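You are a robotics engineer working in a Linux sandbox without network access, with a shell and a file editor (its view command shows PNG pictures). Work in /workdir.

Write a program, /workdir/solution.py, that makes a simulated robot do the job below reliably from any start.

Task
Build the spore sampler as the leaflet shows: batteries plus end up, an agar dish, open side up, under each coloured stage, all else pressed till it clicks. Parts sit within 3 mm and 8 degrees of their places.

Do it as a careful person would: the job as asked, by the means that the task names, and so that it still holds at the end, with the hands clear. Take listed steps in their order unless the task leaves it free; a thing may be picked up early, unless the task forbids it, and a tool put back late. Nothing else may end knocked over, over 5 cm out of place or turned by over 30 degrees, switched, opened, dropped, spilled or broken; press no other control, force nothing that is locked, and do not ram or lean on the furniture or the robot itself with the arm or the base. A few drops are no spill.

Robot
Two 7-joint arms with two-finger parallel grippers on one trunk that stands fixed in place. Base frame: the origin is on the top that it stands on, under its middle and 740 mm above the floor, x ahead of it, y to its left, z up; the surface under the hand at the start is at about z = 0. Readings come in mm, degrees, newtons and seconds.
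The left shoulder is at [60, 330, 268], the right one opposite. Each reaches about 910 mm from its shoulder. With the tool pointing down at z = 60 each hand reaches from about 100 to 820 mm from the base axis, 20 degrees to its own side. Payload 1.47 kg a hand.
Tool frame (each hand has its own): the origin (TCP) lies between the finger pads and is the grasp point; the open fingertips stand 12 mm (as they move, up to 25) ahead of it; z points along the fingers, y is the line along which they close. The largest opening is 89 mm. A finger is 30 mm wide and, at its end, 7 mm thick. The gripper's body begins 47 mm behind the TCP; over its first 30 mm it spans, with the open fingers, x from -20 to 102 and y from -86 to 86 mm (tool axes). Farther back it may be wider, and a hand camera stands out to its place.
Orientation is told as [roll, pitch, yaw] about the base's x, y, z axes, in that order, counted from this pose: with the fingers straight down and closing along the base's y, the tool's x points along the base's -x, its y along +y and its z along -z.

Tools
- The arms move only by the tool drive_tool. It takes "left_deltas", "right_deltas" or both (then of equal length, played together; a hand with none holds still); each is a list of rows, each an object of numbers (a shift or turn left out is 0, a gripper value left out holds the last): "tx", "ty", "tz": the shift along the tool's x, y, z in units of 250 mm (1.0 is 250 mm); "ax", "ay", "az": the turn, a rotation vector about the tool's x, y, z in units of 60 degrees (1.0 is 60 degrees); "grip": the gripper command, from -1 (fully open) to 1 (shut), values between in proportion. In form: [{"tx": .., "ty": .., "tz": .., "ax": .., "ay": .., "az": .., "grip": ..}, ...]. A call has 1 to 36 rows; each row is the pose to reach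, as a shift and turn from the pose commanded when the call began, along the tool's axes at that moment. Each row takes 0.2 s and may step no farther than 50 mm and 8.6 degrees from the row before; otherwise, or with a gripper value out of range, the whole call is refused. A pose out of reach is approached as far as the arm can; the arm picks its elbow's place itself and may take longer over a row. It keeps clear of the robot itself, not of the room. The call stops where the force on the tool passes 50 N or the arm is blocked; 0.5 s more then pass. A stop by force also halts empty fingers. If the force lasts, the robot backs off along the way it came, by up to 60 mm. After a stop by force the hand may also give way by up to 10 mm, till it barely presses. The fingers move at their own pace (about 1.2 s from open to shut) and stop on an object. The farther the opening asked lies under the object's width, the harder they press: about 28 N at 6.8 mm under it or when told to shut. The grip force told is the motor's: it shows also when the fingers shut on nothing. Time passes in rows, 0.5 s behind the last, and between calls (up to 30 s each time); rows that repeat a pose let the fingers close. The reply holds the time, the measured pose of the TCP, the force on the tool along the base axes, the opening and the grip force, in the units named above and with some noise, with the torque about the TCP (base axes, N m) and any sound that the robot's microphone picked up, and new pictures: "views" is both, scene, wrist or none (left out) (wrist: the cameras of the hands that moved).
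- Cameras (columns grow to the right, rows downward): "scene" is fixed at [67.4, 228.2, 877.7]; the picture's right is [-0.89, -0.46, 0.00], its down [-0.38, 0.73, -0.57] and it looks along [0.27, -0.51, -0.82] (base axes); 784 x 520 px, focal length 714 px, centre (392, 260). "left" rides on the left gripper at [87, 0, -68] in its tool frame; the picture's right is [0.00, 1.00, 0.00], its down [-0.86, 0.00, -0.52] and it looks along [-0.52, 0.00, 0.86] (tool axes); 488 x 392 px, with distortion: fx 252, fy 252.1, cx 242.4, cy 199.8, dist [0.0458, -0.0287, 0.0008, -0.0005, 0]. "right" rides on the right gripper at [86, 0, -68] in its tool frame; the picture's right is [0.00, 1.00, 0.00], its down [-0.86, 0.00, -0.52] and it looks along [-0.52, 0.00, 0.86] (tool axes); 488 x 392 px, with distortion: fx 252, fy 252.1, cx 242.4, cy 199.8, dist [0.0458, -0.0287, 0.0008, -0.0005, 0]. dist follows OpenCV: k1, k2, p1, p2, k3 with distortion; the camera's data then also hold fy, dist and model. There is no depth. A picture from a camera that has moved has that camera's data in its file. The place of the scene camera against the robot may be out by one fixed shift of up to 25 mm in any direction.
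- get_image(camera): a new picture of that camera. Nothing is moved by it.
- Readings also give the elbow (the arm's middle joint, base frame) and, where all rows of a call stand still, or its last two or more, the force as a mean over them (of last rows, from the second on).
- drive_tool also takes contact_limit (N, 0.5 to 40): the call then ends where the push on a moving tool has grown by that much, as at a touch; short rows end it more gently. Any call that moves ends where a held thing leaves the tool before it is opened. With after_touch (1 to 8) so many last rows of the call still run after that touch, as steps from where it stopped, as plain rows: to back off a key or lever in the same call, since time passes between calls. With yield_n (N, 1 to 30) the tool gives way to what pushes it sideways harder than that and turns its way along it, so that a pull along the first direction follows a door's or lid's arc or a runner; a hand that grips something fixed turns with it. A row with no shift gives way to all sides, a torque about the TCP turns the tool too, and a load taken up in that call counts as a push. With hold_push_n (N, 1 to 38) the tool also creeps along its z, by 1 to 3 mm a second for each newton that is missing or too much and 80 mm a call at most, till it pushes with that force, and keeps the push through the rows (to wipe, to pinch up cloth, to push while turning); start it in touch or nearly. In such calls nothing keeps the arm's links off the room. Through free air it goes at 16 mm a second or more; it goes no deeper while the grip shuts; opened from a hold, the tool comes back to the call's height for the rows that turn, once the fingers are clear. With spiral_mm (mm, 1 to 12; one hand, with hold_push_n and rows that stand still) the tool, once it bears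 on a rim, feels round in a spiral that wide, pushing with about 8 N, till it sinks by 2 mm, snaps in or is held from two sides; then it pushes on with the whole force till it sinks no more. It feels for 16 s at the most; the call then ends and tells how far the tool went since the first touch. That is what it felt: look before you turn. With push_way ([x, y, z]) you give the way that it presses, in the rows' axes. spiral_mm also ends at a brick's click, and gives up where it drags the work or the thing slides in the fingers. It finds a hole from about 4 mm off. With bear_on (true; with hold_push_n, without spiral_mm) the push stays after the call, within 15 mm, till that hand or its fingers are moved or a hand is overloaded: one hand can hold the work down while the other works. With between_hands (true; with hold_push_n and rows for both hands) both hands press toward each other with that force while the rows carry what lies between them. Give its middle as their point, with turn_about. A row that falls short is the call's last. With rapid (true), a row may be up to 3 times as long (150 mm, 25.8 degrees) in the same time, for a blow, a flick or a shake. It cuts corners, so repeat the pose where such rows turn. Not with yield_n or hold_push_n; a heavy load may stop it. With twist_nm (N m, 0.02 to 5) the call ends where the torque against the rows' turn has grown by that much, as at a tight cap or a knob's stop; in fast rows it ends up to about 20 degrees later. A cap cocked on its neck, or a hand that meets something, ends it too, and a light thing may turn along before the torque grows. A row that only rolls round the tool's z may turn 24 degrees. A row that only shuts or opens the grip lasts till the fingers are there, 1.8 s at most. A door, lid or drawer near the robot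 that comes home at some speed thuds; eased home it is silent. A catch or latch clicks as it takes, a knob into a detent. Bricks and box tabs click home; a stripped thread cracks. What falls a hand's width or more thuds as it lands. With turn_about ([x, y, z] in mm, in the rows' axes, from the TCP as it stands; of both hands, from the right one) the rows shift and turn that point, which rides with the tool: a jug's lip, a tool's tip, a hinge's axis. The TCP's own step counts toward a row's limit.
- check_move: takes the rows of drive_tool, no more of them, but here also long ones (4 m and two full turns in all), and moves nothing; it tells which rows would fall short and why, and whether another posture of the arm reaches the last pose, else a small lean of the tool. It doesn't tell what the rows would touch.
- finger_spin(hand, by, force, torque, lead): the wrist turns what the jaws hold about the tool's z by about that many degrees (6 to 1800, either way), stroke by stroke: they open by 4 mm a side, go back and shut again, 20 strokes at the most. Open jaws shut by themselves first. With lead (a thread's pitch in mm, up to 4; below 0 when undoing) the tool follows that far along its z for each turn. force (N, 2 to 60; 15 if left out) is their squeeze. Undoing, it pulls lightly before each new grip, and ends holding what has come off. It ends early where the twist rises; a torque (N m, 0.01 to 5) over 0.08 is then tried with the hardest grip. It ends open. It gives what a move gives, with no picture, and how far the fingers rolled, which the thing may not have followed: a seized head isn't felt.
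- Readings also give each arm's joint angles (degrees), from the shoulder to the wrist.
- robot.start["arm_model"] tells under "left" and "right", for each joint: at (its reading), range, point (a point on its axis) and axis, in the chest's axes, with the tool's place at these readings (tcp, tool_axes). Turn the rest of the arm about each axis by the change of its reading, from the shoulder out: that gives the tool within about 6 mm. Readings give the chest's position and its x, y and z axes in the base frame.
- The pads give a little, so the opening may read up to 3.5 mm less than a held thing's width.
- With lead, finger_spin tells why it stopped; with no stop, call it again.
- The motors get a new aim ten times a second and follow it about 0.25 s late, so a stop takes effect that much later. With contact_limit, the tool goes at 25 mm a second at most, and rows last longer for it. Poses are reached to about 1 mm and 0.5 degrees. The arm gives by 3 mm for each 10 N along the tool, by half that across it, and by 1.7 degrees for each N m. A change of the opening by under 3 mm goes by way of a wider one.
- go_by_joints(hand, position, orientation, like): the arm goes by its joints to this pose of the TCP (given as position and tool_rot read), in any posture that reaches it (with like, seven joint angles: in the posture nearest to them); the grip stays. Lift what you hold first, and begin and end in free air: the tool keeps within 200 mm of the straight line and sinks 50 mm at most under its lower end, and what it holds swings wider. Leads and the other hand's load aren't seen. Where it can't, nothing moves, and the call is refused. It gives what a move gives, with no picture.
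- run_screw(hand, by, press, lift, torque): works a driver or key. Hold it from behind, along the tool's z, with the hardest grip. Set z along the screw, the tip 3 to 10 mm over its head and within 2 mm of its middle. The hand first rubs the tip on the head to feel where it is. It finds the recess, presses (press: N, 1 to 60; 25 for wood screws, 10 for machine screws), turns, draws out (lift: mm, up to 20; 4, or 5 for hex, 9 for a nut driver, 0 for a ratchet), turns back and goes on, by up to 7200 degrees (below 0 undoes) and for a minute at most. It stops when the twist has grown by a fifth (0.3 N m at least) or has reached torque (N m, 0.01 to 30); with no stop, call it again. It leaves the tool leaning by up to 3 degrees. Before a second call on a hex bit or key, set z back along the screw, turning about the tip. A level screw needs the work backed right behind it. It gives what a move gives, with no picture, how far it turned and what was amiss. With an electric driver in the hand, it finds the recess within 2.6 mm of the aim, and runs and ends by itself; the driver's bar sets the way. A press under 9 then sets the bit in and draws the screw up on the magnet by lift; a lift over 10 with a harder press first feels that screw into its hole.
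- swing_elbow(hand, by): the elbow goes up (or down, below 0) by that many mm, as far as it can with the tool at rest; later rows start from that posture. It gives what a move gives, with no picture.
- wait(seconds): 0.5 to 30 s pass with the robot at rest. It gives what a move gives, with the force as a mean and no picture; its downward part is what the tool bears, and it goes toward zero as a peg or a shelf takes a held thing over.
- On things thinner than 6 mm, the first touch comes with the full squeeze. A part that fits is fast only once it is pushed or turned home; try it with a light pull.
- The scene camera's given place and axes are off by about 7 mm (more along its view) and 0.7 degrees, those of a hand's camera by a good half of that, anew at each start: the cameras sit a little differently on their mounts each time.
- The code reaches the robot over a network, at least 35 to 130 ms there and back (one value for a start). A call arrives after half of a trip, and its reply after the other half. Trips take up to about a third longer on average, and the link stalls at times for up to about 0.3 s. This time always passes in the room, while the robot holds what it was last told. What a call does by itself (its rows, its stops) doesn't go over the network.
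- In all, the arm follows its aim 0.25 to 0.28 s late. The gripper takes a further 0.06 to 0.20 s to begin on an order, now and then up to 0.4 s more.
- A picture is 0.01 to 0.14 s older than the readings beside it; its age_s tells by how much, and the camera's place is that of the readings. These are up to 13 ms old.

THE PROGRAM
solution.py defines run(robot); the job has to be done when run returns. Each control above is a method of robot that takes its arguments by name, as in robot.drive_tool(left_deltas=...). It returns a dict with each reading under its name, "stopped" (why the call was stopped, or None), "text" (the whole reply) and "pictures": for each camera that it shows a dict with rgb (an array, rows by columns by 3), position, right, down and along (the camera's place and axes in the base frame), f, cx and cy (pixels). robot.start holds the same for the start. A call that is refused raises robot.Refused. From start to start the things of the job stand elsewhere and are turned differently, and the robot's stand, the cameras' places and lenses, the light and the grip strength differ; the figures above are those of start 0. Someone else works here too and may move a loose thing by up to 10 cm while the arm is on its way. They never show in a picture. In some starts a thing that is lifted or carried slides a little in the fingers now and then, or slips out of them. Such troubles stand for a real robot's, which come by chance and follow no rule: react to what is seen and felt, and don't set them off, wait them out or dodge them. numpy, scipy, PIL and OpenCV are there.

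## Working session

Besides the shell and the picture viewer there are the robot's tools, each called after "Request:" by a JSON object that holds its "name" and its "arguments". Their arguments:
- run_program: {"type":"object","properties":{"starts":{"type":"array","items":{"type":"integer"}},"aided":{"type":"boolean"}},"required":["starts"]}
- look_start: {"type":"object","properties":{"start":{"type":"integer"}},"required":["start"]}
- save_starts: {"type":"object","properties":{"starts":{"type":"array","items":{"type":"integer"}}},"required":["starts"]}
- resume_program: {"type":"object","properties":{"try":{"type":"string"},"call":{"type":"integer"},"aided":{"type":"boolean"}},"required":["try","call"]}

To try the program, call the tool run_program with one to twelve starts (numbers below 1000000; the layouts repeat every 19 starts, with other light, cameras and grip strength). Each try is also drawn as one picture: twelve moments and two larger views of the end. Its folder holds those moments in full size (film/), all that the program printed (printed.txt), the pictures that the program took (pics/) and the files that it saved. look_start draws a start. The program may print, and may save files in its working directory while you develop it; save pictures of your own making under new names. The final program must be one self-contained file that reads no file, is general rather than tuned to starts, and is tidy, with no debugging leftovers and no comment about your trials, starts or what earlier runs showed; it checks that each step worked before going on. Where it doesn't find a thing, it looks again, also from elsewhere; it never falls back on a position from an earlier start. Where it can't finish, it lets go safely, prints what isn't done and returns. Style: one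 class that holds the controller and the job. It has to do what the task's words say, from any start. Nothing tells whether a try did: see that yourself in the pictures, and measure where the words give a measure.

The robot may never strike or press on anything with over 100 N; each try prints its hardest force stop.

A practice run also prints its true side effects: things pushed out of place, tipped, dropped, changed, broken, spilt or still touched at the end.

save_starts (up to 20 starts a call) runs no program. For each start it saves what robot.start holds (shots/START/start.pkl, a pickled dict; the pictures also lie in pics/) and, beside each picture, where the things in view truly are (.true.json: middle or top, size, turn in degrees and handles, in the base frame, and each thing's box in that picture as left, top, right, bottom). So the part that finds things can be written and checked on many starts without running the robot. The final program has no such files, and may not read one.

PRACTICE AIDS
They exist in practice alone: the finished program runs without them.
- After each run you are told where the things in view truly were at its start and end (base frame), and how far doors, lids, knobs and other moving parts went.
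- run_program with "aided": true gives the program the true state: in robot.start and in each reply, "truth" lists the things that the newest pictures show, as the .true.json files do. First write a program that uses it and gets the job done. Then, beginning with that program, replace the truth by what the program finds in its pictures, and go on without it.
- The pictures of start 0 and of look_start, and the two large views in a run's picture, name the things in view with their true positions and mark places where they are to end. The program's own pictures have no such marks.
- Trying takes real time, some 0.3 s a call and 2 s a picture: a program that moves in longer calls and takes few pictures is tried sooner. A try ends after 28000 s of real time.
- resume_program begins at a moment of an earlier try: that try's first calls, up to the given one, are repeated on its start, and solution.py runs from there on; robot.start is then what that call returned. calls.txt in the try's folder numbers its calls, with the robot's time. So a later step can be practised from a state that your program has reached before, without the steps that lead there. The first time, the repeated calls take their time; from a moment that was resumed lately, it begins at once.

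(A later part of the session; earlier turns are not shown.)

```bash
cd /workdir; ./build.sh final; cat src/10_head.py src/15_geom.py src/17_shapes.py src/18_kit.py
```

```text
1798 solution.py
"""Builds the spore sampler of the leaflet with a two-armed robot.

The hand cameras map the table and are calibrated on the sampler's base. Each part
is then located by fitting its edges, gripped, measured in the fingers, lowered on
its seat by touch and checked. Lengths are in mm, angles in degrees, forces in N.
"""
from collections import Counter
from functools import lru_cache
from itertools import product
from types import SimpleNamespace as Record

import cv2
import numpy as np
from scipy.spatial.transform import Rotation

# ---------------------------------------------------------------------- the robot
HANDS = ("left", "right")
OTHER = {"left": "right", "right": "left"}
SIDE = {"left": 1, "right": -1}
UP = np.array([0.0, 0.0, 1.0])
TOOL_DOWN = np.diag([-1.0, 1.0, -1.0])
FULL_OPENING = 88.8
CAMERA_PLACE = np.array([87.0, 0.0, -68.0])
CAMERA_PITCH = 31.2
CAMERA_AXIS = np.array([-0.518, 0.0, 0.855])
PARK = np.array([-40.0, 760.0, 380.0])
STAND = [  # x, y, half length, half width, rounding, bottom, top
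    (0, 0, 0, 0, 50, 0, 60), (-10, 0, 85, 20, 7, 55, 102), (-15, 0, 15, 0, 24, 95, 900),
    (60, 330, 0, 0, 63, 0, 20), (60, -330, 0, 0, 63, 0, 20),
    (60, 330, 0, 0, 57, 0, 320), (60, -330, 0, 0, 57, 0, 320)]


def unit(v):
    v = np.asarray(v, float)
    return v / (np.linalg.norm(v, axis=-1, keepdims=True) + 1e-12)


def turn(axis, degrees):
    """Rotation matrices about a unit axis, for one angle or an array of them."""
    x, y, z = axis
    k = np.array([[0, -z, y], [z, 0, -x], [-y, x, 0]], float)
    a = np.radians(degrees)[..., None, None]
    return np.eye(3) + np.sin(a) * k + (1 - np.cos(a)) * (k @ k)


def spin(vector):
    """Rotation matrix of a rotation vector in degrees."""
    return turn(unit(vector), np.linalg.norm(vector))


def turn_between(a, b):
    """Rotation vector, in degrees, that takes the axes a to the axes b."""
    return Rotation.from_matrix(b @ np.swapaxes(a, -1, -2)).as_rotvec(degrees=True)


def angle(a, b):
    return np.degrees(np.arccos(np.clip(np.sum(unit(a) * unit(b), -1), -1, 1)))


def heading(v):
    return np.degrees(np.arctan2(v[..., 1], v[..., 0]))


def swing(a, b):
    """The smallest rotation that takes the direction a to the direction b."""
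    axis = np.cross(a, b)
    return turn(unit(axis) if np.linalg.norm(axis) > 1e-9 else (0, 1, 0), angle(a, b))


def tool_axes(yaw, pitch=0.0):
    return turn(UP, yaw) @ turn((0, 1, 0), pitch) @ TOOL_DOWN


def park_pose(hand):
    return PARK * (1, SIDE[hand], 1), tool_axes(SIDE[hand] * 180)


def fingertip(opening):
    """How far the fingertips stand ahead of the TCP: they swing on 55 mm links."""
    return np.sqrt(55 ** 2 - (opening / 2 - 8.9) ** 2) - 30.0


def block(x, y, a, b, r, bottom, top, yaw=0.0, lean=0.0):
    """An obstacle: a rectangle of half sizes a, b, grown by r; it may lean along x."""
    return np.array([[x, y, a, b, r, bottom, top, np.radians(yaw), lean]], float)


def gaps(points, blocks):
    """Distance of each point to the nearest of the blocks; negative inside one."""
    x, y, a, b, r, bottom, top, yaw, lean = blocks.T.astype(np.float32)
    p = np.asarray(points, np.float32)
    z = p[..., 2:3]
    dx, dy = p[..., 0:1] - x - lean * z, p[..., 1:2] - y
    u = np.abs(dx * np.cos(yaw) + dy * np.sin(yaw)) - a
    v = np.abs(dy * np.cos(yaw) - dx * np.sin(yaw)) - b
    side = np.sqrt(np.maximum(u, 0) ** 2 + np.maximum(v, 0) ** 2) + np.minimum(np.maximum(u, v), 0) - r
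    height = np.maximum(z - top, bottom - z)
    outside = np.sqrt(np.maximum(side, 0) ** 2 + np.maximum(height, 0) ** 2)
    return (outside + np.minimum(np.maximum(side, height), 0)).min(-1, initial=999)


def grown(blocks, by):
    return blocks + (0, 0, 0, 0, by, 0, by, 0, 0)


def hoop(r, z, x=0.0, y=0.0):
    """Points along a level circle, each followed by its tangent."""
    a = np.linspace(0, 2 * np.pi, int(np.clip(2 * r, 12, 36)), endpoint=False)
    return np.c_[x + r * np.cos(a), y + r * np.sin(a), z + 0 * a, -np.sin(a), np.cos(a), 0 * a]


def stroke(a, b):
    """Points along a straight edge, each followed by its tangent."""
    along = np.subtract(b, a)
    length = np.sqrt(along @ along)
    count = min(max(int(length / 4), 2), 24)
    points = a + np.outer(np.arange(count) + 0.5, along / count)
    return np.hstack([points, np.tile(along / length, (count, 1))])


def outline(a, b, z, x=0.0):
    corners = [(x + a, b, z), (x - a, b, z), (x - a, -b, z), (x + a, -b, z)]
    return np.vstack([stroke(corners[i - 1], corners[i]) for i in range(4)])


def patch(xs, ys, zs):
    return np.stack(np.meshgrid(xs, ys, zs), -1).reshape(-1, 3).astype(float)


def turned(name, section, **more):
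    """A round part from its section: radius, height and the colour that begins there."""
    corners = np.array([row[:2] for row in section], float)
    inside = np.zeros((400, 160), np.uint8)
    cv2.fillPoly(inside, [np.rint(4 * corners + (0, 32)).astype(np.int32)], 1)
    field = (cv2.distanceTransform(1 - inside, cv2.DIST_L2, 3)
             - cv2.distanceTransform(inside, cv2.DIST_L2, 3)) / 4

    def distance(p):
        rows = (4 * p[..., 2] + 32.5).astype(int).clip(0, 399)
        return field[rows, np.minimum(4 * np.hypot(p[..., 0], p[..., 1]) + 0.5, 159).astype(int)]

    paint, walls = {}, []
    for a, b, row in zip(corners, corners[1:], section):
        if b[1] - a[1] > 3:
            walls.append((a, b))
        for r, z in stroke(a, b)[::2, :2] if len(row) > 2 else ():
            paint[row[2]] = np.vstack([paint.get(row[2], np.zeros((0, 3))), hoop(r, z)[::3, :3]])
    radius, height = corners.max(0)
    edges = np.vstack([hoop(r, z) for r, z in corners if r > 0])
    return Record(**dict(name=name, edges=edges, hull=edges[:, :3], walls=walls, paint=paint,
                         distance=distance, mouth=None, height=height, top=height, radius=radius,
                         tiers=[], lies_at=90, least_clarity=0.26) | more)


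def boxy(name, a, b, height, bevel=(0, 0), wall=0, **more):
    """A box of half sizes a and b. With a wall's thickness, it is open at the bottom."""
    solid = block(0, 0, a, b, 0, 0, height)
    edges = [outline(a, b, 0.5), outline(a - bevel[0], b - bevel[1], height)]
    edges += [stroke((x, y, 0), (x, y, height)) for x in (-a, a) for y in (-b, b)]
    mouth = (a - wall, b - wall) if wall else None
    if mouth:
        edges += [outline(*mouth, 0), outline(*mouth, height - wall - 0.7)]
    return Record(**dict(name=name, edges=np.vstack(edges), hull=patch((-a, a), (-b, b), (0, height)),
                         walls=[], paint={}, distance=lambda points: gaps(points, solid), mouth=mouth,
                         height=height, top=height, radius=0, tiers=[], lies_at=90, least_clarity=0.3) | more)


def thing_at(shape, place, axes):
    """A thing with the middle of its foot at this place."""
    return Record(shape=shape, place=np.array(place, float), axes=axes, tag=object(),
                  hand=None, seated=False, inspected=False)


def middle(thing):
    return thing.place + thing.axes[:, 2] * thing.shape.height / 2


def tilt(thing):
    return angle(thing.axes[:, 2], UP)


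def hull_of(thing):
    return thing.place + thing.shape.hull @ thing.axes.T


def lowest(thing):
    return hull_of(thing)[:, 2].min()


def among(thing, others):
    """Whether one of the others is of the same kind and at about the same place."""
    return any(other.shape is thing.shape and np.linalg.norm(middle(other) - middle(thing)) < 12
               for other in others)


def blocks_of(thing):
    """Upright blocks that enclose a thing."""
    shape, axes = thing.shape, thing.axes
    if shape.tiers and tilt(thing) < 5:
        z = thing.place[2]
        return np.vstack([block(*(thing.place + x * axes[:, 0])[:2], a, b, r, z, z + top, heading(axes[:, 0]))
                          for x, a, b, r, top in shape.tiers])
    yaw = heading(axes[:, 2 if shape.radius else np.abs(axes[2]).argmin()])
    points = hull_of(thing) @ turn(UP, yaw)
    low, high = points.min(0), points.max(0)
    half = (high - low)[:2] / 2
    r = min(shape.radius * abs(axes[2, 2]), *half)
    return block(*(turn(UP, yaw) @ (low + high))[:2] / 2, *(half - r), r, low[2], high[2], yaw)


def finger_boxes(opening):
    """The corners of the fingers' ends, shanks and links, in the tool's axes."""
    tip, y = fingertip(opening), opening / 2
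    steps = [(0, 7, 0), (0, 9, 12), (0, 16, 42), (-10, 46, 72)]
    levels = [patch((-15.5, 15.5), (y + inner, y + outer), tip - back) for inner, outer, back in steps]
    boxes = [np.vstack(pair) for pair in zip(levels, levels[1:])]
    return boxes + [box * (1, -1, 1) for box in boxes]


@lru_cache
def hand_balls(opening):
    """Balls that enclose the hand at this opening: x, y, z in the tool's axes, and radius."""
    tip, y = fingertip(opening), opening / 2
    knuckle = (0, np.interp(opening, (0, 26, 56, 89), (42, 54, 66, 76)),
               np.interp(opening, (0, 26, 56, 89), (-42, -43, -52, -66)))
    rods = [((-14, y + 1, tip - 1), (14, y + 1, tip - 1), 1, 5),
            ((-14, y + 6, tip - 1), (14, y + 6, tip - 1), 1, 5),
            ((-11, y + 4, tip - 10), (11, y + 4, tip - 10), 4, 3),
            ((-8, y + 7, tip - 22), (8, y + 7, tip - 22), 7.5, 2),
            ((-8, y + 8, tip - 36), (8, y + 8, tip - 36), 8.5, 2),
            ((0, y + 17, tip - 48), knuckle, 12, 3), (knuckle, (0, 42, -95), 12, 3),
            ((0, 12, -67), (0, 36, -67), 22, 2), ((0, 16, -108), (0, 16, -108), 36, 1),
            ((15, 6, -52), (15, 30, -52), 8, 3), ((-15, 6, -52), (-15, 30, -52), 8, 3)]
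    rods += [(np.multiply(a, (1, -1, 1)), np.multiply(b, (1, -1, 1)), r, n) for a, b, r, n in rods]
    rods += [((-39, 0, -92), (-39, 0, -110), 21, 2), ((91, 0, -80), (50, 0, -112), 23, 3),
             ((0, 0, -150), (0, 0, -270), 43, 4)]
    return np.vstack([np.c_[np.linspace(a, b, n), np.full(n, r)] for a, b, r, n in rods])


def changed(thing, **fields):
    return Record(**vars(thing) | fields)


def displaced(thing, shift, twist=np.eye(3)):
    """The thing, turned about its middle and shifted."""
    centre = middle(thing)
    return changed(thing, place=centre + shift + twist @ (thing.place - centre), axes=twist @ thing.axes)


def in_axes(thing, origin, axes):
    return changed(thing, place=(thing.place - origin) @ axes, axes=axes.T @ thing.axes)


def from_axes(thing, origin, axes):
    return changed(thing, place=origin + axes @ thing.place, axes=axes @ thing.axes)


# ---------------------------------------------------------------------- the kit
COLOURS = {  # hue, its tolerance, least and most saturation, least and most brightness
    "purple": (295, 45, 0.3, 1, 0.1, 1), "blue": (218, 18, 0.5, 1, 0.1, 1),
    "green": (115, 42, 0.4, 1, 0.1, 1), "yellow": (51, 12, 0.55, 1, 0.2, 1),
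    "red": (2, 13, 0.55, 1, 0.15, 1), "orange": (20, 7, 0.58, 1, 0.2, 1),
    "amber": (33, 7, 0.66, 1, 0.2, 1), "moss": (110, 55, 0.15, 0.8, 0.05, 0.6),
    "warm": (31, 10, 0.2, 1, 0.2, 1), "wood": (35, 10, 0.24, 0.66, 0.25, 1), "grey": (0, 180, 0, 0.33, 0.25, 1),
    "black": (0, 180, 0, 0.4, 0, 0.45), "dark": (0, 180, 0, 0.7, 0, 0.4), "dyed": (215, 175, 0.45, 1, 0.1, 1)}
STAGES = ("purple", "blue", "green", "yellow", "red")

# sign: what a thing is sought by: a colour, and the height and half sizes of its clearest outline.
SHAPES = {
    colour: turned(
        colour + " stage",
        [(0, 19, colour), (24.8, 19), (24.8, 0.3), (27.9, 0.7, colour), (27.9, 21.8, colour),
         (24.2, 22.3), (24.2, 26.3), (21, 26.3), (20.6, 22.4, colour), (0, 22.4)],
        sign=(colour, 22, 28, 28), tiers=[(0, 0, 0, 28, 22), (0, 0, 0, 24.5, 26.8)],
        grips=[(56, 4, 22)], lead=5, clicks=True, top=22.4)
    for colour in STAGES}
SHAPES.update(
    dish=turned(
        "agar dish",
        [(0, 0, "grey"), (19.4, 0), (19.6, 15), (17.9, 15), (18, 8.7, "warm"), (0, 8.7)],
        sign=("amber", 15, 19, 19), grips=[(39, 7, 15), (39, 2.5, 15)], lead=5, clicks=False),
    cap=turned(
        "dust cap",
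        [(0, 12, "orange"), (10.4, 12), (10.4, 0.3), (13.4, 0.6, "orange"), (13.3, 15.7, "orange"),
         (0, 15.7)],
        sign=("orange", 16, 13.4, 13.4), grips=[(27, 3.5, 16)], lead=12, clicks=True),
    battery=turned(
        "battery",
        [(0, 0.8), (12.8, 0.8, "moss"), (12.9, 33.8), (12.8, 47.6, "grey"), (3.5, 48), (3.4, 49.8),
         (0, 49.8)],
        sign=("grey", 48, 12.8, 12.8), grips=[(26, 40, 47.6), (26, 12, 47.6)], lead=35, clicks=False),
    meter=turned(
        "flow meter",
        [(0, 1.2), (4.7, 1.2, "black"), (4.9, 13.2), (9.3, 13.2, "black"), (9.3, 23),
         (9.2, 67.6, "black"), (9.2, 74.8, "black"), (0, 74.8)],
        sign=("black", 75, 9.2, 9.2), grips=[(18.6, 50, 75), (18.6, 28, 75)], lead=13, clicks=True),
    cone=turned(
        "inlet cone",
        [(7.3, 25, "grey"), (24.8, 10), (24.8, 0), (27.9, 0), (27.9, 11.9, "grey"), (9.9, 26.9),
         (9.7, 39.6), (7.3, 40)],
        sign=("grey", 12, 28, 28), tiers=[(0, 0, 0, r, top) for r, top in
                                           ((28, 16), (23, 21), (17, 27), (10, 40))],
        grips=[(20, 28.3, 40), (56, 2.5, 12)], lead=5, clicks=True, lies_at=123.5, least_clarity=0.18),
    cover=boxy(
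        "battery cover", 21.4, 38.5, 21.2, bevel=(0.1, 0.65), wall=2.8, sign=("black", 22, 21.8, 38.6),
        grips=[(43, 4, 21.6), (77, 4, 21.6)], lead=5, clicks=True,
        paint={"dark": np.vstack([patch((-16, 0, 16), np.linspace(-32, 32, 5), (18, 21.4)),
                                   patch((-21.6, 21.6), np.linspace(-32, 32, 5), (5, 15)),
                                   patch((-12, 12), (-38.7, 38.7), (5, 15))])}))
COVER_SEAM = outline(21.4, 38.5, 18.4)
BASE = boxy(
    "base", 100, 50, 46, sign=("grey", 50, 22.5, 22.5),
    tiers=[(0, 100, 50, 0, 46), (66, 18, 35, 0, 50.5), (-5, 0, 0, 24.5, 51)],
    edges=np.vstack([outline(100, 50, 46.2), hoop(13.5, 45.4, 66, 16), hoop(13.5, 45.4, 66, -16),
                     hoop(5.35, 45.4, -74)]),
    paint={"grey": patch(np.linspace(-92, 40, 9), (-42, -30, 30, 42), 46)})
BOARD = boxy("board", 170, 317, 9, edges=outline(170, 317, 9))
LEAFLET = boxy("leaflet", 0.5, 210, 297, paint={"near busy": patch(-1, np.arange(-200, 201, 10), (20, 50, 80, 110))})

# The leaflet's steps: the part, and the place of its foot in the base's axes.
STEPS = [("battery", (66, 16, 12)), ("battery", (66, -16, 12)), ("cover", (66, 0, 46)),
         *[(kind, (-5, 0, 46 + 22 * i)) for i, colour in enumerate(STAGES) for kind in ("dish", colour)],
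         ("cone", (-5, 0, 156)), ("cap", (-5, 0, 184.3)), ("meter", (-74, 0, 33))]
COUNTS = Counter(kind for kind, _ in STEPS)
CELL, MAP_CORNER, MAP_SIZE = 3.0, (-30.0, -900.0), (260, 600)
MAP_SPOTS = MAP_CORNER + CELL * np.stack(np.meshgrid(*map(np.arange, MAP_SIZE)), -1)
SURE = 0.4
RANGE = 330


def cell_of(points):
    """Column and row on the table's maps."""
    return np.rint((points[..., :2] - MAP_CORNER) / CELL).astype(int).T.tolist()


HOVER, CRUISE, RELEASE, PINCH, SHUT = 80, 98, 9, 6, 1
STEP, GIVE = 1.08, 0.18  # the finest step of the arm; how far it gives outward per newton of push
ATTEMPTS = 24
GRIP_SLACK = [3, 0.7, 3, 1.5, 6, 1.5]
ROUND = ((-100, 0), (100, 0), (35, 25), (-155, 30), (-35, 0), (155, 0))
# How the fingers may lean against a part, and how far beside their middle its axis then passes.
LEANS = ((0, 0), (15, 5), (30, 10), (30, 0), (45, 10), (45, 0), (45, -4), (60, 0), (60, 10), (70, 10), (88, 10))
RARE_LEANS = tuple(product((8, 22, 30, 37, 45, 52, 66, 79), (11, 4, -2, -8)))
```

```bash
cd /workdir; cat src/20_motion.py src/30_vision.py
```

```text
class SporeSampler:
    """The controller and the job."""

    def __init__(self, robot):
        self.robot = robot
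        self.state = robot.start
        self.chest = np.array(robot.start["chest position"], float)
        self.arms = {hand: self.arm_model(hand) for hand in HANDS}
        self.parked = {hand: self.arm_blocks(hand, self.inverse(hand, *park_pose(hand))[0]) for hand in HANDS}
        self.aim = {hand: self.pose(hand) for hand in HANDS}
        self.mount = {hand: np.zeros(6) for hand in HANDS}
        self.held = dict.fromkeys(HANDS)
        self.clicks = self.unclicked = self.searches = 0
        self.fixtures = np.vstack([block(*row) for row in STAND])
        self.cloths = self.fixtures[:0]
        self.board = self.base = self.seat = None
        self.parts, self.failures, self.phantoms, self.doubted = [], [], [], []
        self.active = None

    # ------------------------------------------------------------------ kinematics
    def arm_model(self, hand):
        """The arm's joints in the base frame, with all of them at zero."""
        model = self.robot.start["arm_model"][hand]
        points = np.array(model["point"] + [model["tcp"]], float) + self.chest
        axes = np.vstack([unit(model["axis"]), model["tool_axes"]])
        for i, reading in enumerate(model["at"]):
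            back = turn(axes[i], -reading)
            points[i + 1:] = points[i] + (points[i + 1:] - points[i]) @ back.T
            axes[i + 1:] = axes[i + 1:] @ back.T
        return Record(shoulder=points[0], links=np.diff(points, axis=0), axes=axes[:7],
                      tool=axes[7:].T, limits=np.array(model["range"], float))

    def forward(self, hand, q):
        """Joint points (the TCP last), joint axes and tool axes for rows of angles."""
        arm = self.arms[hand]
        axes, points = [], [np.tile(arm.shoulder, (len(q), 1))]
        frame = np.tile(np.eye(3), (len(q), 1, 1))
        for i in range(7):
            axes.append(frame @ arm.axes[i])
            frame = frame @ turn(arm.axes[i], q[:, i])
            points.append(points[-1] + frame @ arm.links[i])
        return np.stack(points, 1), np.stack(axes, 1), frame @ arm.tool

    def inverse(self, hand, positions, axes):
        """Elbow-up joint angles for tool poses, and how far each keeps from a limit."""
        arm = self.arms[hand]
        positions, axes = np.reshape(positions, (-1, 3)), np.reshape(axes, (-1, 3, 3))
        out = positions - 200 * axes[:, :, 2] - arm.shoulder
        bearing = np.degrees(np.arctan2(out[:, 1], out[:, 0]))
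        yaw = np.degrees(np.arctan2(-axes[:, 0, 1], axes[:, 1, 1]))
        q = np.tile([0.0, 0, 0, 110, 0, 70, 0], (len(out), 1))
        q[:, 0], q[:, 6] = bearing * arm.axes[0, 2], (bearing - yaw + 180) * arm.axes[6, 2]
        moved = [0, 1, 3, 4, 5, 6]
        for _ in range(16):
            points, joints, tool = self.forward(hand, q)
            miss = np.hstack([positions - points[:, 7], 200 * np.radians(turn_between(tool, axes))])
            if np.abs(miss).max() < 0.1:
                break
            j = np.dstack([np.cross(joints, points[:, 7:] - points[:, :7]), 200 * joints])[:, moved]
            step = np.linalg.solve(j @ j.transpose(0, 2, 1) + 60 * np.eye(6), j @ miss[..., None])
            step = np.degrees(step[..., 0])
            q[:, moved] += step * np.minimum(1, 25 / np.abs(step).max(1, keepdims=True).clip(1e-9))
        q[:, [0, 4, 6]] = (q[:, [0, 4, 6]] + 180) % 360 - 180
        room = np.minimum(q - arm.limits[:, 0], arm.limits[:, 1] - q).min(1)
        room = np.minimum(room, np.minimum(q[:, 3] - 24, np.abs(q[:, 5]) - 4))
        return q, np.where(np.abs(miss).max(1) < 0.5, room, -99)

    # ------------------------------------------------------------------ readings
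    def pose(self, hand):
        axes = Rotation.from_euler("xyz", self.state[hand + "_tool_rot"], degrees=True).as_matrix()
        return np.array(self.state[hand + "_position"], float), axes @ TOOL_DOWN

    def joints(self, hand):
        return np.array(self.state[hand + "_joint angles"], float)

    def opening(self, hand):
        return self.state[hand + "_gripper_width"]

    def force(self, hand):
        return np.array(self.state[hand + "_wrist_force"], float)

    def load(self, hand):
        """The force on the tool and the torque on it in N mm, read at rest."""
        self.take(self.robot.wait(seconds=1))
        return np.array([self.force(hand), 1000 * np.array(self.state[hand + "_torque"])])

    def listen(self, reply):
        """Keep count of the joints that are yet to click, or have come undone."""
        heard = str(reply.get("heard"))
        self.clicks += heard.count("snap")
        self.unclicked = max(self.unclicked + heard.count("pop") - heard.count("snap"), 0)
        return reply

    def take(self, reply):
        self.state = self.listen(reply)
        return reply["stopped"]

    # ------------------------------------------------------------------ moves
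    def drive(self, hand, position, axes=None, pace=40.0, opening=None, rest=0, **options):
        """A straight move of the tool, pace mm to a row. Returns why it stopped, if it did."""
        start, frame = self.aim[hand]
        axes = frame if axes is None else axes
        shift, twist = (position - start) @ frame, turn_between(frame, axes) @ frame
        count = int(np.ceil(max(np.linalg.norm(shift) / pace, np.linalg.norm(twist) / 7, 1)))
        count = min(count, 36 - rest)
        rows = []
        for i in [*range(1, count + 1)] + [count] * rest:
            values = np.r_[shift / 250, twist / 60] * i / count
            rows.append(dict(zip(("tx", "ty", "tz", "ax", "ay", "az"), values.tolist())))
            if opening is not None:
                rows[-1]["grip"] = float(np.clip(1 - 2 * opening / FULL_OPENING, -1, 1))
        try:
            stopped = self.take(self.robot.drive_tool(**{hand + "_deltas": rows}, **options))
        except self.robot.Refused as refusal:
            return str(refusal)
        short = np.linalg.norm(self.pose(hand)[0] - position) > 12
        self.aim[hand] = self.pose(hand) if stopped or short else (np.array(position, float), axes)
        return stopped or ("fell short" if short else None)

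    def shift(self, hand, by, **options):
        return self.drive(hand, self.aim[hand][0] + by, **options)

    def set_opening(self, hand, opening):
        """Move the fingers, and wait for them. The tool is aimed at where it is, so that it stays there."""
        self.drive(hand, self.pose(hand)[0], opening=opening)
        if abs(self.opening(hand) - opening) > 3:
            self.take(self.robot.wait(seconds=0.7))

    def rise(self, hand, level):
        """Lift the empty hand to this height, also if it first loses touch with something."""
        goal = np.r_[self.aim[hand][0][:2], level]
        if self.drive(hand, goal, pace=15):
            self.drive(hand, goal, pace=15)

    def step(self, hand, position, axes):
        """A short move by the joints, which strays less to the side than rows do."""
        return self.go(hand, position, axes, self.joints(hand))

    def go(self, hand, position, axes, q):
        """A straight move of the joints. Returns why it failed, if it did.

        It is made in legs that bow so little that the arm picks no way of its own.
        """
        a, between, b = self.forward(hand, np.linspace(self.joints(hand), q, 3))[0][:, 7]
        bow = between - (a + b) / 2
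        legs = 1 + int(np.sqrt(max(np.linalg.norm(bow) / 150, -bow[2] / 35)))
        stops = np.linspace(self.joints(hand), q, legs + 1)[1:]
        points, _, frames = self.forward(hand, stops)
        points[-1, 7], frames[-1] = position, axes
        for point, frame, like in zip(points[:, 7], frames, stops):
            angles = Rotation.from_matrix(frame @ TOOL_DOWN).as_euler("xyz", degrees=True)
            try:
                stopped = self.take(self.robot.go_by_joints(
                    hand=hand, position=point.tolist(), orientation=angles.tolist(), like=like.tolist()))
            except self.robot.Refused as refusal:
                return str(refusal)
            self.aim[hand] = self.pose(hand) if stopped else (point, frame)
            if stopped:
                return stopped
        return None

    # ------------------------------------------------------------------ pictures
    def view_of(self, hand, picture):
        """A picture freed of distortion, with the state of the hand that took it."""
        lens = np.array([[picture["f"], 0, picture["cx"]],
                         [0, picture.get("fy", picture["f"]), picture["cy"]], [0, 0, 1]], float)
        rgb = np.asarray(picture["rgb"], np.uint8)
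        maps = cv2.initUndistortRectifyMap(lens, np.array(picture.get("dist", [0] * 5), float),
                                           None, lens, rgb.shape[1::-1], cv2.CV_32FC1)
        u, _, v = np.linalg.svd(np.array([picture[k] for k in ("right", "down", "along")], float).T)
        held = self.held[hand] and self.in_room(hand)
        return Record(rgb=cv2.remap(rgb, *maps, cv2.INTER_CUBIC, borderMode=cv2.BORDER_REPLICATE),
                      lens=lens, place=np.array(picture["position"], float), axes=u @ v, hand=hand,
                      tool=self.pose(hand), opening=self.opening(hand), held=held, layers={})

    def snap(self, hand):
        return self.view_of(hand, self.listen(self.robot.get_image(camera=hand))["pictures"][hand])

    def camera(self, view):
        mount = self.mount[view.hand]
        return view.place + view.axes @ mount[:3], view.axes @ spin(mount[3:])

    def project(self, view, points):
        """Pixels and depths of points."""
        eye, axes = self.camera(view)
        p = (points - eye) @ (view.lens @ axes.T).T
        return p[..., :2] / np.maximum(p[..., 2:], 1), p[..., 2]

    def layer(self, view, name):
        """A map of the picture: where it is free of the hand, its edges, or one colour."""
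        if name not in view.layers:
            make = dict(free=self.free_map, edges=self.edge_map, contours=self.contours).get(name)
            view.layers[name] = make(view) if make else self.colour_map(view, name)
        return view.layers[name]

    def free_map(self, view):
        free = np.zeros(view.rgb.shape[:2], np.uint8)
        free[7:-7, 7:-7] = 1
        position, axes = view.tool
        lumps = [position + box @ axes.T for box in finger_boxes(view.opening)]
        if view.held:
            lumps.append(hull_of(view.held))
        for lump in lumps:
            hull = cv2.convexHull(self.project(view, lump)[0].clip(-3000, 3000).astype(np.int32))
            cv2.fillConvexPoly(free, hull, 0)
            cv2.polylines(free, [hull], True, 0, 8 if self.mount[view.hand].any() else 36)
        return free

    @staticmethod
    def edge_map(view):
        """Each pixel's edge direction at twice its angle, longer for a clearer edge."""
        image = cv2.GaussianBlur(np.sqrt(view.rgb.astype(np.float32) + 10) * 20, None, 0.7)
        gx, gy = (cv2.Sobel(image, -1, i, 1 - i, scale=0.125) for i in (1, 0))
        xx, yy, xy = (cv2.transform(p, np.ones((1, 3))) for p in (gx * gx, gy * gy, gx * gy))
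        return cv2.GaussianBlur(np.dstack([xx - yy, 2 * xy]) / (xx + yy + 30)[..., None], None, 0.7)

    def contours(self, view):
        """The pixels on sharp edges, and for each a pixel farther along its edge."""
        image = cv2.GaussianBlur((np.sqrt(view.rgb + 10.0) * 15.5).astype(np.uint8), None, 0.7)
        rows, columns = np.nonzero(cv2.Canny(image, 12, 24, L2gradient=True) & self.layer(view, "free"))
        across = np.arctan2(*self.layer(view, "edges")[rows, columns, ::-1].T) / 2
        pixels = np.c_[columns, rows, np.ones(len(rows))]
        return np.stack([pixels, pixels + np.c_[-np.sin(across), np.cos(across), 0 * across]])

    def colour_map(self, view, name):
        if name == "busy":
            return (np.linalg.norm(self.layer(view, "edges"), axis=2) > 0.4).astype(np.uint8)
        if name.startswith("near "):
            return cv2.dilate(self.layer(view, name[5:]), np.ones((11, 11)))
        if "hsv" not in view.layers:
            view.layers["hsv"] = cv2.split(cv2.cvtColor(view.rgb, cv2.COLOR_RGB2HSV_FULL))
        hue, saturation, value = view.layers["hsv"]
        middle_hue, tolerance, *limits = COLOURS[name]
        near = np.abs((np.arange(256) * 360 / 256 - middle_hue + 180) % 360 - 180) <= tolerance
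        least_s, most_s, least_v, most_v = (int(255 * limit) for limit in limits)
        return (near[hue] & (saturation >= least_s) & (saturation <= most_s)
                & (value >= least_v) & (value <= most_v)).astype(np.uint8)

    @staticmethod
    def pick(image, pixels):
        """The map's values at these pixels; those of its border for pixels beyond it."""
        at = (pixels + 0.5).astype(int)
        return image[at[..., 1].clip(0, image.shape[0] - 1), at[..., 0].clip(0, image.shape[1] - 1)]

    # ------------------------------------------------------------------ edge fitting
    def in_sight(self, view, thing, points, grazing, screens=None):
        """Which points of a thing, given in its own axes, neither it nor a screen hides."""
        rays = unit((self.camera(view)[0] - thing.place) @ thing.axes - points)
        steps = np.array([1.5, 3, 5, 8, 12, 17, 23, 30, 40, 55])
        depth = thing.shape.distance(points[:, None] + rays[:, None] * steps[:, None])
        seen = (depth > np.minimum(grazing * steps, 1) - 0.4).all(1)
        if thing.shape.mouth:
            exits = points[:, :2] - rays[:, :2] * points[:, 2:] / np.minimum(rays[:, 2:], -1e-6)
            seen |= (np.abs(exits) < thing.shape.mouth).all(1) & (thing.shape.distance(points) < -1)
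        if screens is not None and len(screens):
            probes = points[seen, None] + rays[seen, None] * np.arange(4, 170, 11)[:, None]
            seen[seen] = gaps(thing.place + probes @ thing.axes.T, screens).min(1) > 0
        return seen

    def edges_seen(self, view, thing, screens=None):
        """The edges that a thing shows in a view: points, pixels and normals in the picture."""
        eye = (self.camera(view)[0] - thing.place) @ thing.axes
        rims = [thing.shape.edges[:0]]
        for (r0, z0), (r1, z1) in thing.shape.walls:
            cosine = (r0 + (r1 - r0) / (z1 - z0) * (eye[2] - z0)) / (np.hypot(*eye[:2]) + 1e-9)
            for side in (-1, 1) if abs(cosine) < 0.95 else ():
                a = np.arctan2(eye[1], eye[0]) + side * np.arccos(cosine)
                out = np.array([np.cos(a), np.sin(a), 0])
                rims.append(stroke(r0 * out + z0 * UP, r1 * out + z1 * UP))
        edges = np.vstack([thing.shape.edges, *rims])
        grazing = np.where(np.arange(len(edges)) < len(thing.shape.edges), 0.06, 0)[:, None]
        edges = edges[self.in_sight(view, thing, edges[:, :3], grazing, screens)]
        points = thing.place + edges[:, :3] @ thing.axes.T
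        pixels, depth = self.project(view, points)
        ahead = self.project(view, points + edges[:, 3:] @ thing.axes.T)[0] - pixels
        good = (np.linalg.norm(ahead, axis=1) * depth > 0.35 * view.lens[0, 0]) & (depth > 20)
        return points[good], pixels[good], unit(ahead[good, ::-1] * (1, -1))

    @staticmethod
    def edge_offsets(view, pixels, normals, reach):
        """How far along its normal the clearest near edge lies from each pixel, and its weight."""
        steps = np.arange(-reach - 1.5, reach + 1.6, 0.5)
        across = pixels[:, None] + steps[:, None] * normals[:, None]
        strip = sum(cv2.remap(view.rgb, (across + side * normals[:, None, ::-1] * (1, -1))
                              .astype(np.float32), None, cv2.INTER_CUBIC).astype(np.float32)
                    for side in (-1, 0, 1)) / 3
        slope = np.sqrt(((strip[:, 2:] - strip[:, :-2]) ** 2).mean(2))
        before, here, after = slope[:, :-2], slope[:, 1:-1], slope[:, 2:]
        merit = (here >= before) * (here > after) * np.sqrt(here)
        merit *= np.exp(-(steps[2:-2] / reach) ** 2)
        at = np.arange(len(pixels)), merit.argmax(1)
        bend = np.minimum(before[at] - 2 * here[at] + after[at], -1e-6)
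        offsets = steps[2:-2][at[1]] + np.clip(0.25 * (before[at] - after[at]) / bend, -0.3, 0.3)
        return offsets, (merit[at] > 0) * np.clip(here[at] / 8 - 0.3, 0, 1)

    def fit(self, thing, views, slack, reaches=(4, 3, 2, 1.5), frame=np.eye(3), calibrate=False):
        """A copy of the thing, moved till its edges lie on those of the pictures.

        slack tells how far it may be off along and about the frame's axes. With
        calibrate, the mount of the camera that took the views is fitted as well.
        """
        thing = Record(**vars(thing))
        screens = self.screens(thing)
        stiffness = 1 / np.r_[slack, [6, 6, 6, 1, 1, 1] if calibrate else []].clip(1e-3) ** 2
        moved = np.r_[np.zeros(6), self.mount[views[0].hand] if calibrate else []]
        for reach in reaches:
            rows, offsets, weights = [np.zeros((0, len(moved)))], [[]], [[]]
            pivot = middle(thing)
            for view in views:
                points, pixels, normals = self.edges_seen(view, thing, screens)
                usable = self.usable(view, thing, pixels)
                if not usable.any():
                    continue
                points, pixels, normals = points[usable], pixels[usable], normals[usable]
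                eye, axes = self.camera(view)
                pull = np.c_[normals, -(normals * pixels).sum(1)] @ view.lens @ axes.T
                pull /= ((points - eye) @ axes[:, 2])[:, None]
                columns = [pull @ frame, np.radians(np.cross(points - pivot, pull)) @ frame]
                if calibrate:
                    columns += [-pull @ axes, -np.radians(np.cross(points - eye, pull)) @ axes]
                offset, weight = self.edge_offsets(view, pixels, normals, reach)
                rows, offsets, weights = rows + [np.hstack(columns)], offsets + [offset], weights + [weight]
            rows, offsets, weights = np.vstack(rows), np.hstack(offsets), np.hstack(weights)
            step, misses = np.zeros(len(moved)), 0.3 * offsets
            for _ in range(4):
                weighted = rows.T * weights / (1 + (3.5 * misses / reach) ** 2)
                step = np.linalg.solve(weighted @ rows + np.diag(stiffness),
                                       weighted @ offsets - stiffness * moved)
                misses = offsets - rows @ step
            moved += step
            twist = spin(frame @ step[3:6])
            thing.place = pivot + frame @ step[:3] + twist @ (thing.place - pivot)
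            thing.axes = twist @ thing.axes
            if calibrate:
                self.mount[views[0].hand] = moved[6:].copy()
        thing.match = (weights * (np.abs(misses) < 0.7)).sum() / max(len(misses), 20)
        return thing

    def usable(self, view, thing, pixels):
        """Which of a thing's pixels lie in the picture, and not behind the hand."""
        if thing.hand == view.hand:
            return ((pixels > 7) & (pixels < np.array(view.rgb.shape[1::-1]) - 8)).all(-1)
        return self.pick(self.layer(view, "free"), pixels) > 0
```

```bash
cd /workdir; cat src/60_job.py
```

```text
    # ------------------------------------------------------------------ gripping
    def pick_up(self, part, plan):
        """Grip a part as planned and lift it. Tells whether it is in the hand."""
        hand, position, axes = plan.hand, plan.way.position, plan.way.axes
        self.use(hand)
        if not self.travel(hand, position + HOVER * UP, axes, plan.opening):
            self.failures.append((hand, position, axes))
            return False
        above = hull_of(part)[:, 2].max() + 38 - position[2]
        for height in HOVER, np.clip(above, 20, HOVER - 10):
            if height < HOVER:
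                self.drive(hand, position + height * UP, axes)
            seen = self.confirm(part, self.snap(hand))
            if not seen:
                if sum(among(part, [phantom]) for phantom in self.phantoms) > 1:
                    self.failures.append((hand, position, axes))
                return False
            axes = seen.axes @ part.axes.T @ axes
            position, part = seen.place - axes @ plan.hold.place, seen
        stopped = (self.align(hand, position + height * UP, axes)
                   or self.shift(hand, -height * UP, pace=5, contact_limit=4))
        reached = np.linalg.norm(self.pose(hand)[0] - position) < 3
        if reached and self.grip(hand, part, plan.hold.width):
            self.sight_grip(hand)
            return self.lift(hand)
        self.failures.append((hand, position, axes))
        self.set_opening(hand, plan.opening)
        self.rise(hand, position[2] + HOVER)
        if reached or stopped not in (None, "fell short"):
            self.lose(part)
        return False

    def align(self, hand, position, axes):
        """Go to a pose by touch, and make up for what the arm misses it by. Returns why it stopped."""
        stopped = self.drive(hand, position, axes, pace=5, contact_limit=5)
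        for _ in range(2):
            miss = position - self.pose(hand)[0]
            if not stopped and 0.4 < np.linalg.norm(miss[:2]) < 5:
                self.shift(hand, miss)
        return stopped

    def grip(self, hand, part, width):
        """Shut the fingers. Tells whether they stopped on a thing of this width."""
        self.set_opening(hand, 0)
        if not width - 4.5 < self.opening(hand) < width + 2:
            return False
        held = changed(in_axes(part, *self.pose(hand)), hand=hand, width=width)
        self.held[hand] = displaced(held, middle(held) * (0, -1, 0))
        self.forget(part)
        return True

    def lift(self, hand):
        """Lift the gripped part, off an arm's foot first if it lies against one. Tells whether it came along."""
        part = self.in_room(hand)
        for arm in self.arms.values():
            out = (hull_of(part) - arm.shoulder) * (1, 1, 0)
            nearest = np.linalg.norm(out, axis=1).min()
            if nearest < 90:
                self.shift(hand, (95 - nearest) * unit(out.mean(0)) + 6 * UP, pace=5, contact_limit=4)
        self.shift(hand, HOVER * UP, pace=20)
        return self.holding(hand)

    def in_fingers(self, hand):
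        return self.opening(hand) > self.held[hand].width - 6

    def holding(self, hand):
        """Whether the part is still in the fingers. If it isn't, it is sought."""
        if self.in_fingers(hand):
            return True
        place = self.in_room(hand).place
        self.held[hand] = None
        self.rise(hand, self.pose(hand)[0][2] + 40)
        self.seek(place)
        return False

    # ------------------------------------------------------------------ placing
    def bring(self, hand, target, foot):
        """Bring the held part just over the target, by sight. Returns the target as it was seen."""
        width = self.held[hand].width
        ways = self.ways(hand, self.held[hand], target, (width, width + RELEASE), -1.5)
        if not ways:
            return None
        way = ways[0]
        if not self.travel(hand, way.position + HOVER * UP, way.axes):
            if self.holding(hand):
                self.failures.append((hand, way.position, way.axes))
            return None
        spun = target.axes.T @ way.axes @ self.held[hand].axes
        for first in True, False:
            if not self.holding(hand):
                return None
            view = self.snap(hand)
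            self.sight_held(hand, view)
            if foot and first:
                if not self.sight_seat(view, target):
                    return None
                target = self.seat_for(target, foot)
            axes = target.axes @ spun @ self.held[hand].axes.T
            position = target.place - axes @ self.held[hand].place
            if self.align(hand, position + (target.shape.lead + 6) * UP, axes):
                self.back_off(hand)
                return None
        return changed(target, axes=target.axes @ spun) if self.holding(hand) else None

    def back_off(self, hand):
        if self.holding(hand):
            self.shift(hand, (self.held[hand].shape.lead + 25) * UP, pace=5)
            self.holding(hand)

    def height_over(self, hand, target):
        return self.in_room(hand).place[2] - target.place[2]

    def lower(self, hand, target):
        """Lower the held part by touch on the base or the board. Tells whether it got there."""
        height, near = (-3, 4.5) if not target.seated else (2.5, 3.5) if target.shape.clicks else (-3, 3.5)
        clicks = self.clicks
        self.shift(hand, 0, rest=2)
        tare = self.force(hand)
        for limit in 3, 4, 5:
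            self.shift(hand, (height - self.height_over(hand, target)) * UP, pace=1.5, contact_limit=limit)
            self.shift(hand, 0, rest=2)
            stuck = target.seated and 3.5 < self.height_over(hand, target) < target.shape.lead + 2
            if limit == 4 and stuck and self.in_fingers(hand):
                self.shift(hand, 0, hold_push_n=4, spiral_mm=3, push_way=(-self.aim[hand][1][2]).tolist())
                self.aim[hand] = self.pose(hand)
            if not self.in_fingers(hand):
                return False
            force = self.force(hand) - tare
            if np.linalg.norm(force) > 1.5:
                self.shift(hand, np.clip(force * (0.2, 0.2, 0.3), -2, 2))
            if self.clicks > clicks or self.height_over(hand, target) < near:
                return True
        return False

    def lower_on_stack(self, hand, target):
        """Bring the held part to the lip that it is to slip on or in. Tells whether it hangs there freely.

        A gripped part that bore on the stack would lever its lower joints open. So it goes by small
        steps, and moves away from where it touches.
        """
        axes, tare = self.aim[hand][1], self.load(hand)
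        foot = axes @ self.held[hand].place
        goal = target.place - foot + (target.shape.lead + 0.3) * UP
        for _ in range(4):
            for steps in (1, 0) if target.shape.clicks else (0, -1, -2, -3):
                if self.step(hand, goal + steps * STEP * UP, axes) or not self.in_fingers(hand):
                    return False
                if self.force(hand)[2] > tare[0, 2] + 2:
                    force, torque = self.load(hand) - tare
                    if force[2] > 1.5:
                        break
            else:
                return True
            self.step(hand, goal + 3 * STEP * UP, axes)
            goal += 1.2 * unit(np.cross(torque - np.cross(foot, force), UP))
        return False

    def press(self, hand, limit, reach):
        """Press down by small steps, till it clicks, the push has grown to the limit or the reach is used up.

        Under the push the arm gives outward. That would lever the stack open, so the steps
        make up for it. Returns the height that the tool came down to.
        """
        position, axes = self.pose(hand)
        inward = unit((self.arms[hand].shoulder - position) * (1, 1, 0))
        clicks, tare, push, free = self.clicks, self.load(hand)[0, 2], 0, 0
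        for depth in STEP * np.arange(1, 36):
            if self.clicks > clicks or push > limit or self.pose(hand)[0][2] < position[2] - reach:
                break
            self.step(hand, position - depth * UP + inward * GIVE * (push + 2) * (push > 1.2), axes)
            push = self.force(hand)[2] - tare
            free = depth if push < 1.2 else free
        if self.clicks == clicks:
            self.load(hand)
        reached = self.pose(hand)[0][2]
        for depth in free, max(free - 4 * STEP, 0):
            self.step(hand, position - depth * UP, axes)
        return reached

    def press_home(self, hand, part, limits):
        """Press on a part that lies on its seat, with the fingertips. Tells whether it is in its seat."""
        axes, corner, clicks = self.aim[hand][1], 0, self.clicks
        if angle(axes[:, 2], -UP) < 8:
            axes = swing(axes[:, 2], -UP) @ axes
        else:
            corner = -15 * np.sign(axes[2, 0])
        home = part.place + part.shape.top * UP - axes @ (corner, 0, fingertip(PINCH))
        over = home + (part.shape.lead + 1) * UP
        self.rise(hand, over[2] + 10)
        self.drive(hand, over + 10 * UP, axes, opening=PINCH, rest=3)
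        if self.drive(hand, over, axes, pace=3, contact_limit=3):
            self.shift(hand, 2 * UP)
        for limit in limits:
            height = self.press(hand, limit, self.pose(hand)[0][2] - home[2] + 5) - home[2]
            if not self.unclicked or self.clicks > clicks and height < 3:
                return True
        return -4 < height < 3

    def push_down(self, part, limit):
        """Grip a part on its seat, push it down, and draw the open fingers off over the sampler's top."""
        top = max(other.place[2] + other.shape.height for other in self.parts if other.seated)
        for grip in self.grips(part, LEANS, 6)[:2] + self.grips(part, LEANS, 2)[:2]:
            hand, position, axes = grip.hand, grip.way.position, grip.way.axes
            self.use(hand)
            if self.travel(hand, position + HOVER * UP, axes, grip.opening):
                self.align(hand, position, axes)
                reached = np.linalg.norm(self.pose(hand)[0] - position) < 2
                if reached:
                    self.set_opening(hand, 0)
                    self.press(hand, limit, 3)
                    self.set_opening(hand, grip.opening)
                self.rise(hand, top + 45)
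                if reached:
                    return

    def mend(self):
        """Close the joints that haven't clicked, or have come undone.

        A joint clicks only if its own part is pushed, and a push may undo the joints under it,
        the lowest first. So the stack is gone over downward, from ever higher up.
        """
        stack = self.stack_under(self.base.place)
        others = [part for part in self.parts if part.seated and part.shape.clicks and not part.shape.tiers]
        sweeps = [(stack[:1], 8), (stack[:2], 8), (stack[:3], 10), (stack, 12)]
        for sweep, limit in sweeps + [(others, 20), (stack, 20)] + sweeps[:3]:
            for part in sweep[::-1]:
                if self.unclicked:
                    self.push_down(part, limit)

    def put(self, hand, target, foot=None):
        """Put the held part at the target and let it go. Tells whether it is there, as it should be."""
        target = self.bring(hand, target, foot)
        if not target:
            return False
        clicks, heard = target.seated and target.shape.clicks, self.clicks
        self.unclicked += clicks
        lower = self.lower_on_stack if target.seated and self.stack_under(target.place) else self.lower
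        if not lower(hand, target):
            self.back_off(hand)
            self.unclicked = max(self.unclicked - clicks, 0)
            return False
        self.set_opening(hand, self.held[hand].width + RELEASE)
        self.held[hand] = None
        self.remember(target)
        home = not (clicks and self.unclicked) or self.press_home(hand, target, (7, 10, 14, 20))
        self.rise(hand, self.pose(hand)[0][2] + 60)
        if home and (not target.seated or clicks and self.clicks > heard or self.sits(hand, target)):
            return True
        self.unclicked = max(self.unclicked - clicks, 0)
        self.lose(target)
        return False

    def free_spots(self, part, lean=0):
        """Places on the board where the part can rest by itself, with its axis at this lean."""
        spots = patch(np.arange(-120, 121, 30), np.arange(-270, 271, 30), BOARD.height)
        spots = self.board.place + spots @ self.board.axes.T
        room = gaps(spots + 5 * UP, np.vstack([self.surroundings(part), self.cloths]))
        cost = np.linalg.norm(spots - part.place, axis=1) / 10 - np.minimum(room, 80)
        if part.hand:
            cost += np.abs(np.linalg.norm(spots - self.arms[part.hand].shoulder, axis=1) - 500) ** 2 / 1000
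        chosen = []
        for i in np.argsort(cost):
            if room[i] > 45 and all(np.linalg.norm(spots[i] - spot) > 50 for spot in chosen):
                chosen.append(spots[i])
        yaws = np.arange(0, 360, 360 if part.shape.radius and lean % 180 == 0 else 90)
        pivots = [(0, 1, 0)] if part.shape.radius or lean % 180 == 0 else [(0, 1, 0), (1, 0, 0)]
        stances = np.vstack([turn(UP, yaws) @ turn(pivot, lean) for pivot in pivots])
        offsets = [axes[:, 2] * (-1, -1, 0) * part.shape.height / 2 - UP * (part.shape.hull @ axes[2]).min()
                   for axes in stances]
        return [changed(part, place=spot + offset, axes=axes, hand=None, seated=False, inspected=True)
                for spot in chosen[:6] for axes, offset in zip(stances, offsets)]

    def set_aside(self, hand):
        """Put the held part down on a free spot: standing, lying, or else just as it hangs."""
        part = self.held[hand] and self.in_room(hand)
        for spot in self.free_spots(part) + self.free_spots(part, part.shape.lies_at) if part else ():
            if self.held[hand]:
                self.put(hand, changed(spot, inspected=False))
        if self.held[hand]:
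            part = self.in_room(hand)
            over = self.pose(hand)[0] - middle(part) + 140 * UP
            any(self.travel(hand, spot.place + over, self.aim[hand][1]) for spot in self.free_spots(part))
            self.shift(hand, -self.aim[hand][0][2] * UP, pace=10, contact_limit=3)
            self.set_opening(hand, min(part.width + RELEASE, FULL_OPENING))
            part, self.held[hand] = self.in_room(hand), None
            self.rise(hand, self.pose(hand)[0][2] + HOVER)
            self.seek(middle(part))

    # ------------------------------------------------------------------ the job
    def plan_upright(self, part, grips, foot):
        """A plan to take the part to its seat, or to stand it up first if it lies and can stand well."""
        seat, spots = [self.seat_for(part, foot)], self.free_spots(part)
        if tilt(part) > 45 and part.shape is not SHAPES["meter"]:
            return self.plan_move(grips, spots) or self.plan_move(grips, seat)
        return self.plan_move(grips, seat) or self.plan_move(grips, spots)

    def plan_for(self, part, foot):
        """A plan to take the part to its seat, else to where it can be gripped better.

        A part that can't be set upright in one move is laid on its side first, or moved into the open.
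        """
        for leans, least in (LEANS, 0.5), (RARE_LEANS, -1):
            grips = self.grips(part, leans, least)
            plan = self.plan_upright(part, grips, foot)
            if plan:
                return plan
            for spot in self.free_spots(part, part.shape.lies_at) if tilt(part) > 45 else ():
                move = self.plan_move(grips, [spot])
                if move and self.plan_upright(spot, self.grips(spot), foot):
                    return move
                plan = plan or move
            if not plan and tilt(part) > 135:
                spots = [spot for spot in self.free_spots(part, 180) if np.linalg.norm(spot.place - part.place) > 60]
                plan = self.plan_move(grips, spots)
            if plan:
                return plan
        return None

    def plan_shove(self, part, foot):
        """A way to slide the part to where it can be gripped."""
        hull = hull_of(part) + 3 * UP
        blocks = np.vstack([self.surroundings(part), self.cloths, blocks_of(self.board)])
        for distance in 35, 60, 90:
            shoves = []
            for by in distance * turn(UP, np.arange(0, 360, 15))[:, :, 0]:
                room = gaps(hull + np.linspace(0, by, 10)[:, None], blocks).min(1)
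                moved = displaced(part, by)
                if room.min() > min(room[0], 2) - 1.5 and self.ground(middle(moved)) == self.ground(middle(part)):
                    ways = list(self.shoves(part, by))
                    shoves += ways if ways and self.plan_upright(moved, self.grips(moved), foot) else []
            if shoves:
                return min(shoves, key=lambda shove: shove.cost)
        return None

    def shove(self, part, foot):
        """Slide a part that can't be gripped into the open. Tells whether there was a way to try."""
        way = part.clarity > part.shape.least_clarity and self.plan_shove(part, foot)
        if way:
            hand = way.hand
            self.failures.append((hand, way.position, way.axes))
            self.use(hand)
            if self.travel(hand, way.position + HOVER * UP, way.axes, SHUT):
                if not self.drive(hand, way.position, pace=5, contact_limit=4):
                    self.shift(hand, way.by, pace=4, contact_limit=4)
                    self.shift(hand, -6 * unit(way.by))
                self.rise(hand, way.position[2] + HOVER)
        return bool(way)

    def loose(self, kind):
        """The loose parts of a kind, the nearest to the seat first."""
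        parts = [part for part in self.parts if part.shape is SHAPES[kind] and not part.seated]
        return sorted(parts, key=lambda part: np.linalg.norm(part.place - self.seat))

    def install(self, kind, foot):
        """One step of the leaflet. Tells whether the part ended on its seat."""
        self.failures, self.phantoms, self.doubted = [], [], []
        self.searches = 0
        for _ in range(ATTEMPTS):
            self.seat = self.base.place + self.base.axes @ foot
            if not self.loose(kind):
                self.searches, self.phantoms = self.searches + 1, []
                if self.searches > 2:
                    return False
                self.seek(self.base.place)
                continue
            for part in self.loose(kind):
                plan = part.inspected and self.plan_for(part, foot)
                if plan or not part.inspected:
                    break
            if not plan:
                if part.inspected and not self.shove(part, foot):
                    if self.failures:
                        del self.failures[0]
                    else:
                        self.phantoms.append(part)
                self.lose(part)
            elif self.pick_up(part, plan):
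                hand = plan.hand
                for _ in range(3 if plan.target.seated else 0):
                    if self.held[hand] and self.put(hand, self.seat_for(part, foot), foot):
                        return True
                if not plan.target.seated:
                    self.put(hand, plan.target)
                self.set_aside(hand)
        return False

    def build(self):
        """Do the leaflet's steps in their order, and say what is left undone."""
        done = unfastened = 0
        if self.survey():
            if self.missing():
                self.seek(self.base.place)
            while done < len(STEPS) and self.install(*STEPS[done]):
                self.mend()
                done, unfastened, self.unclicked = done + 1, unfastened + self.unclicked, 0
        for hand in HANDS:
            self.park(hand)
        if done < len(STEPS):
            print("Not fitted:", ", ".join(SHAPES[kind].name for kind, _ in STEPS[done:]))
        if unfastened:
            print("Joints that didn't click:", unfastened)
        if done == len(STEPS) and not unfastened:
            print("The spore sampler is built.")


def run(robot):
    SporeSampler(robot).build()
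```

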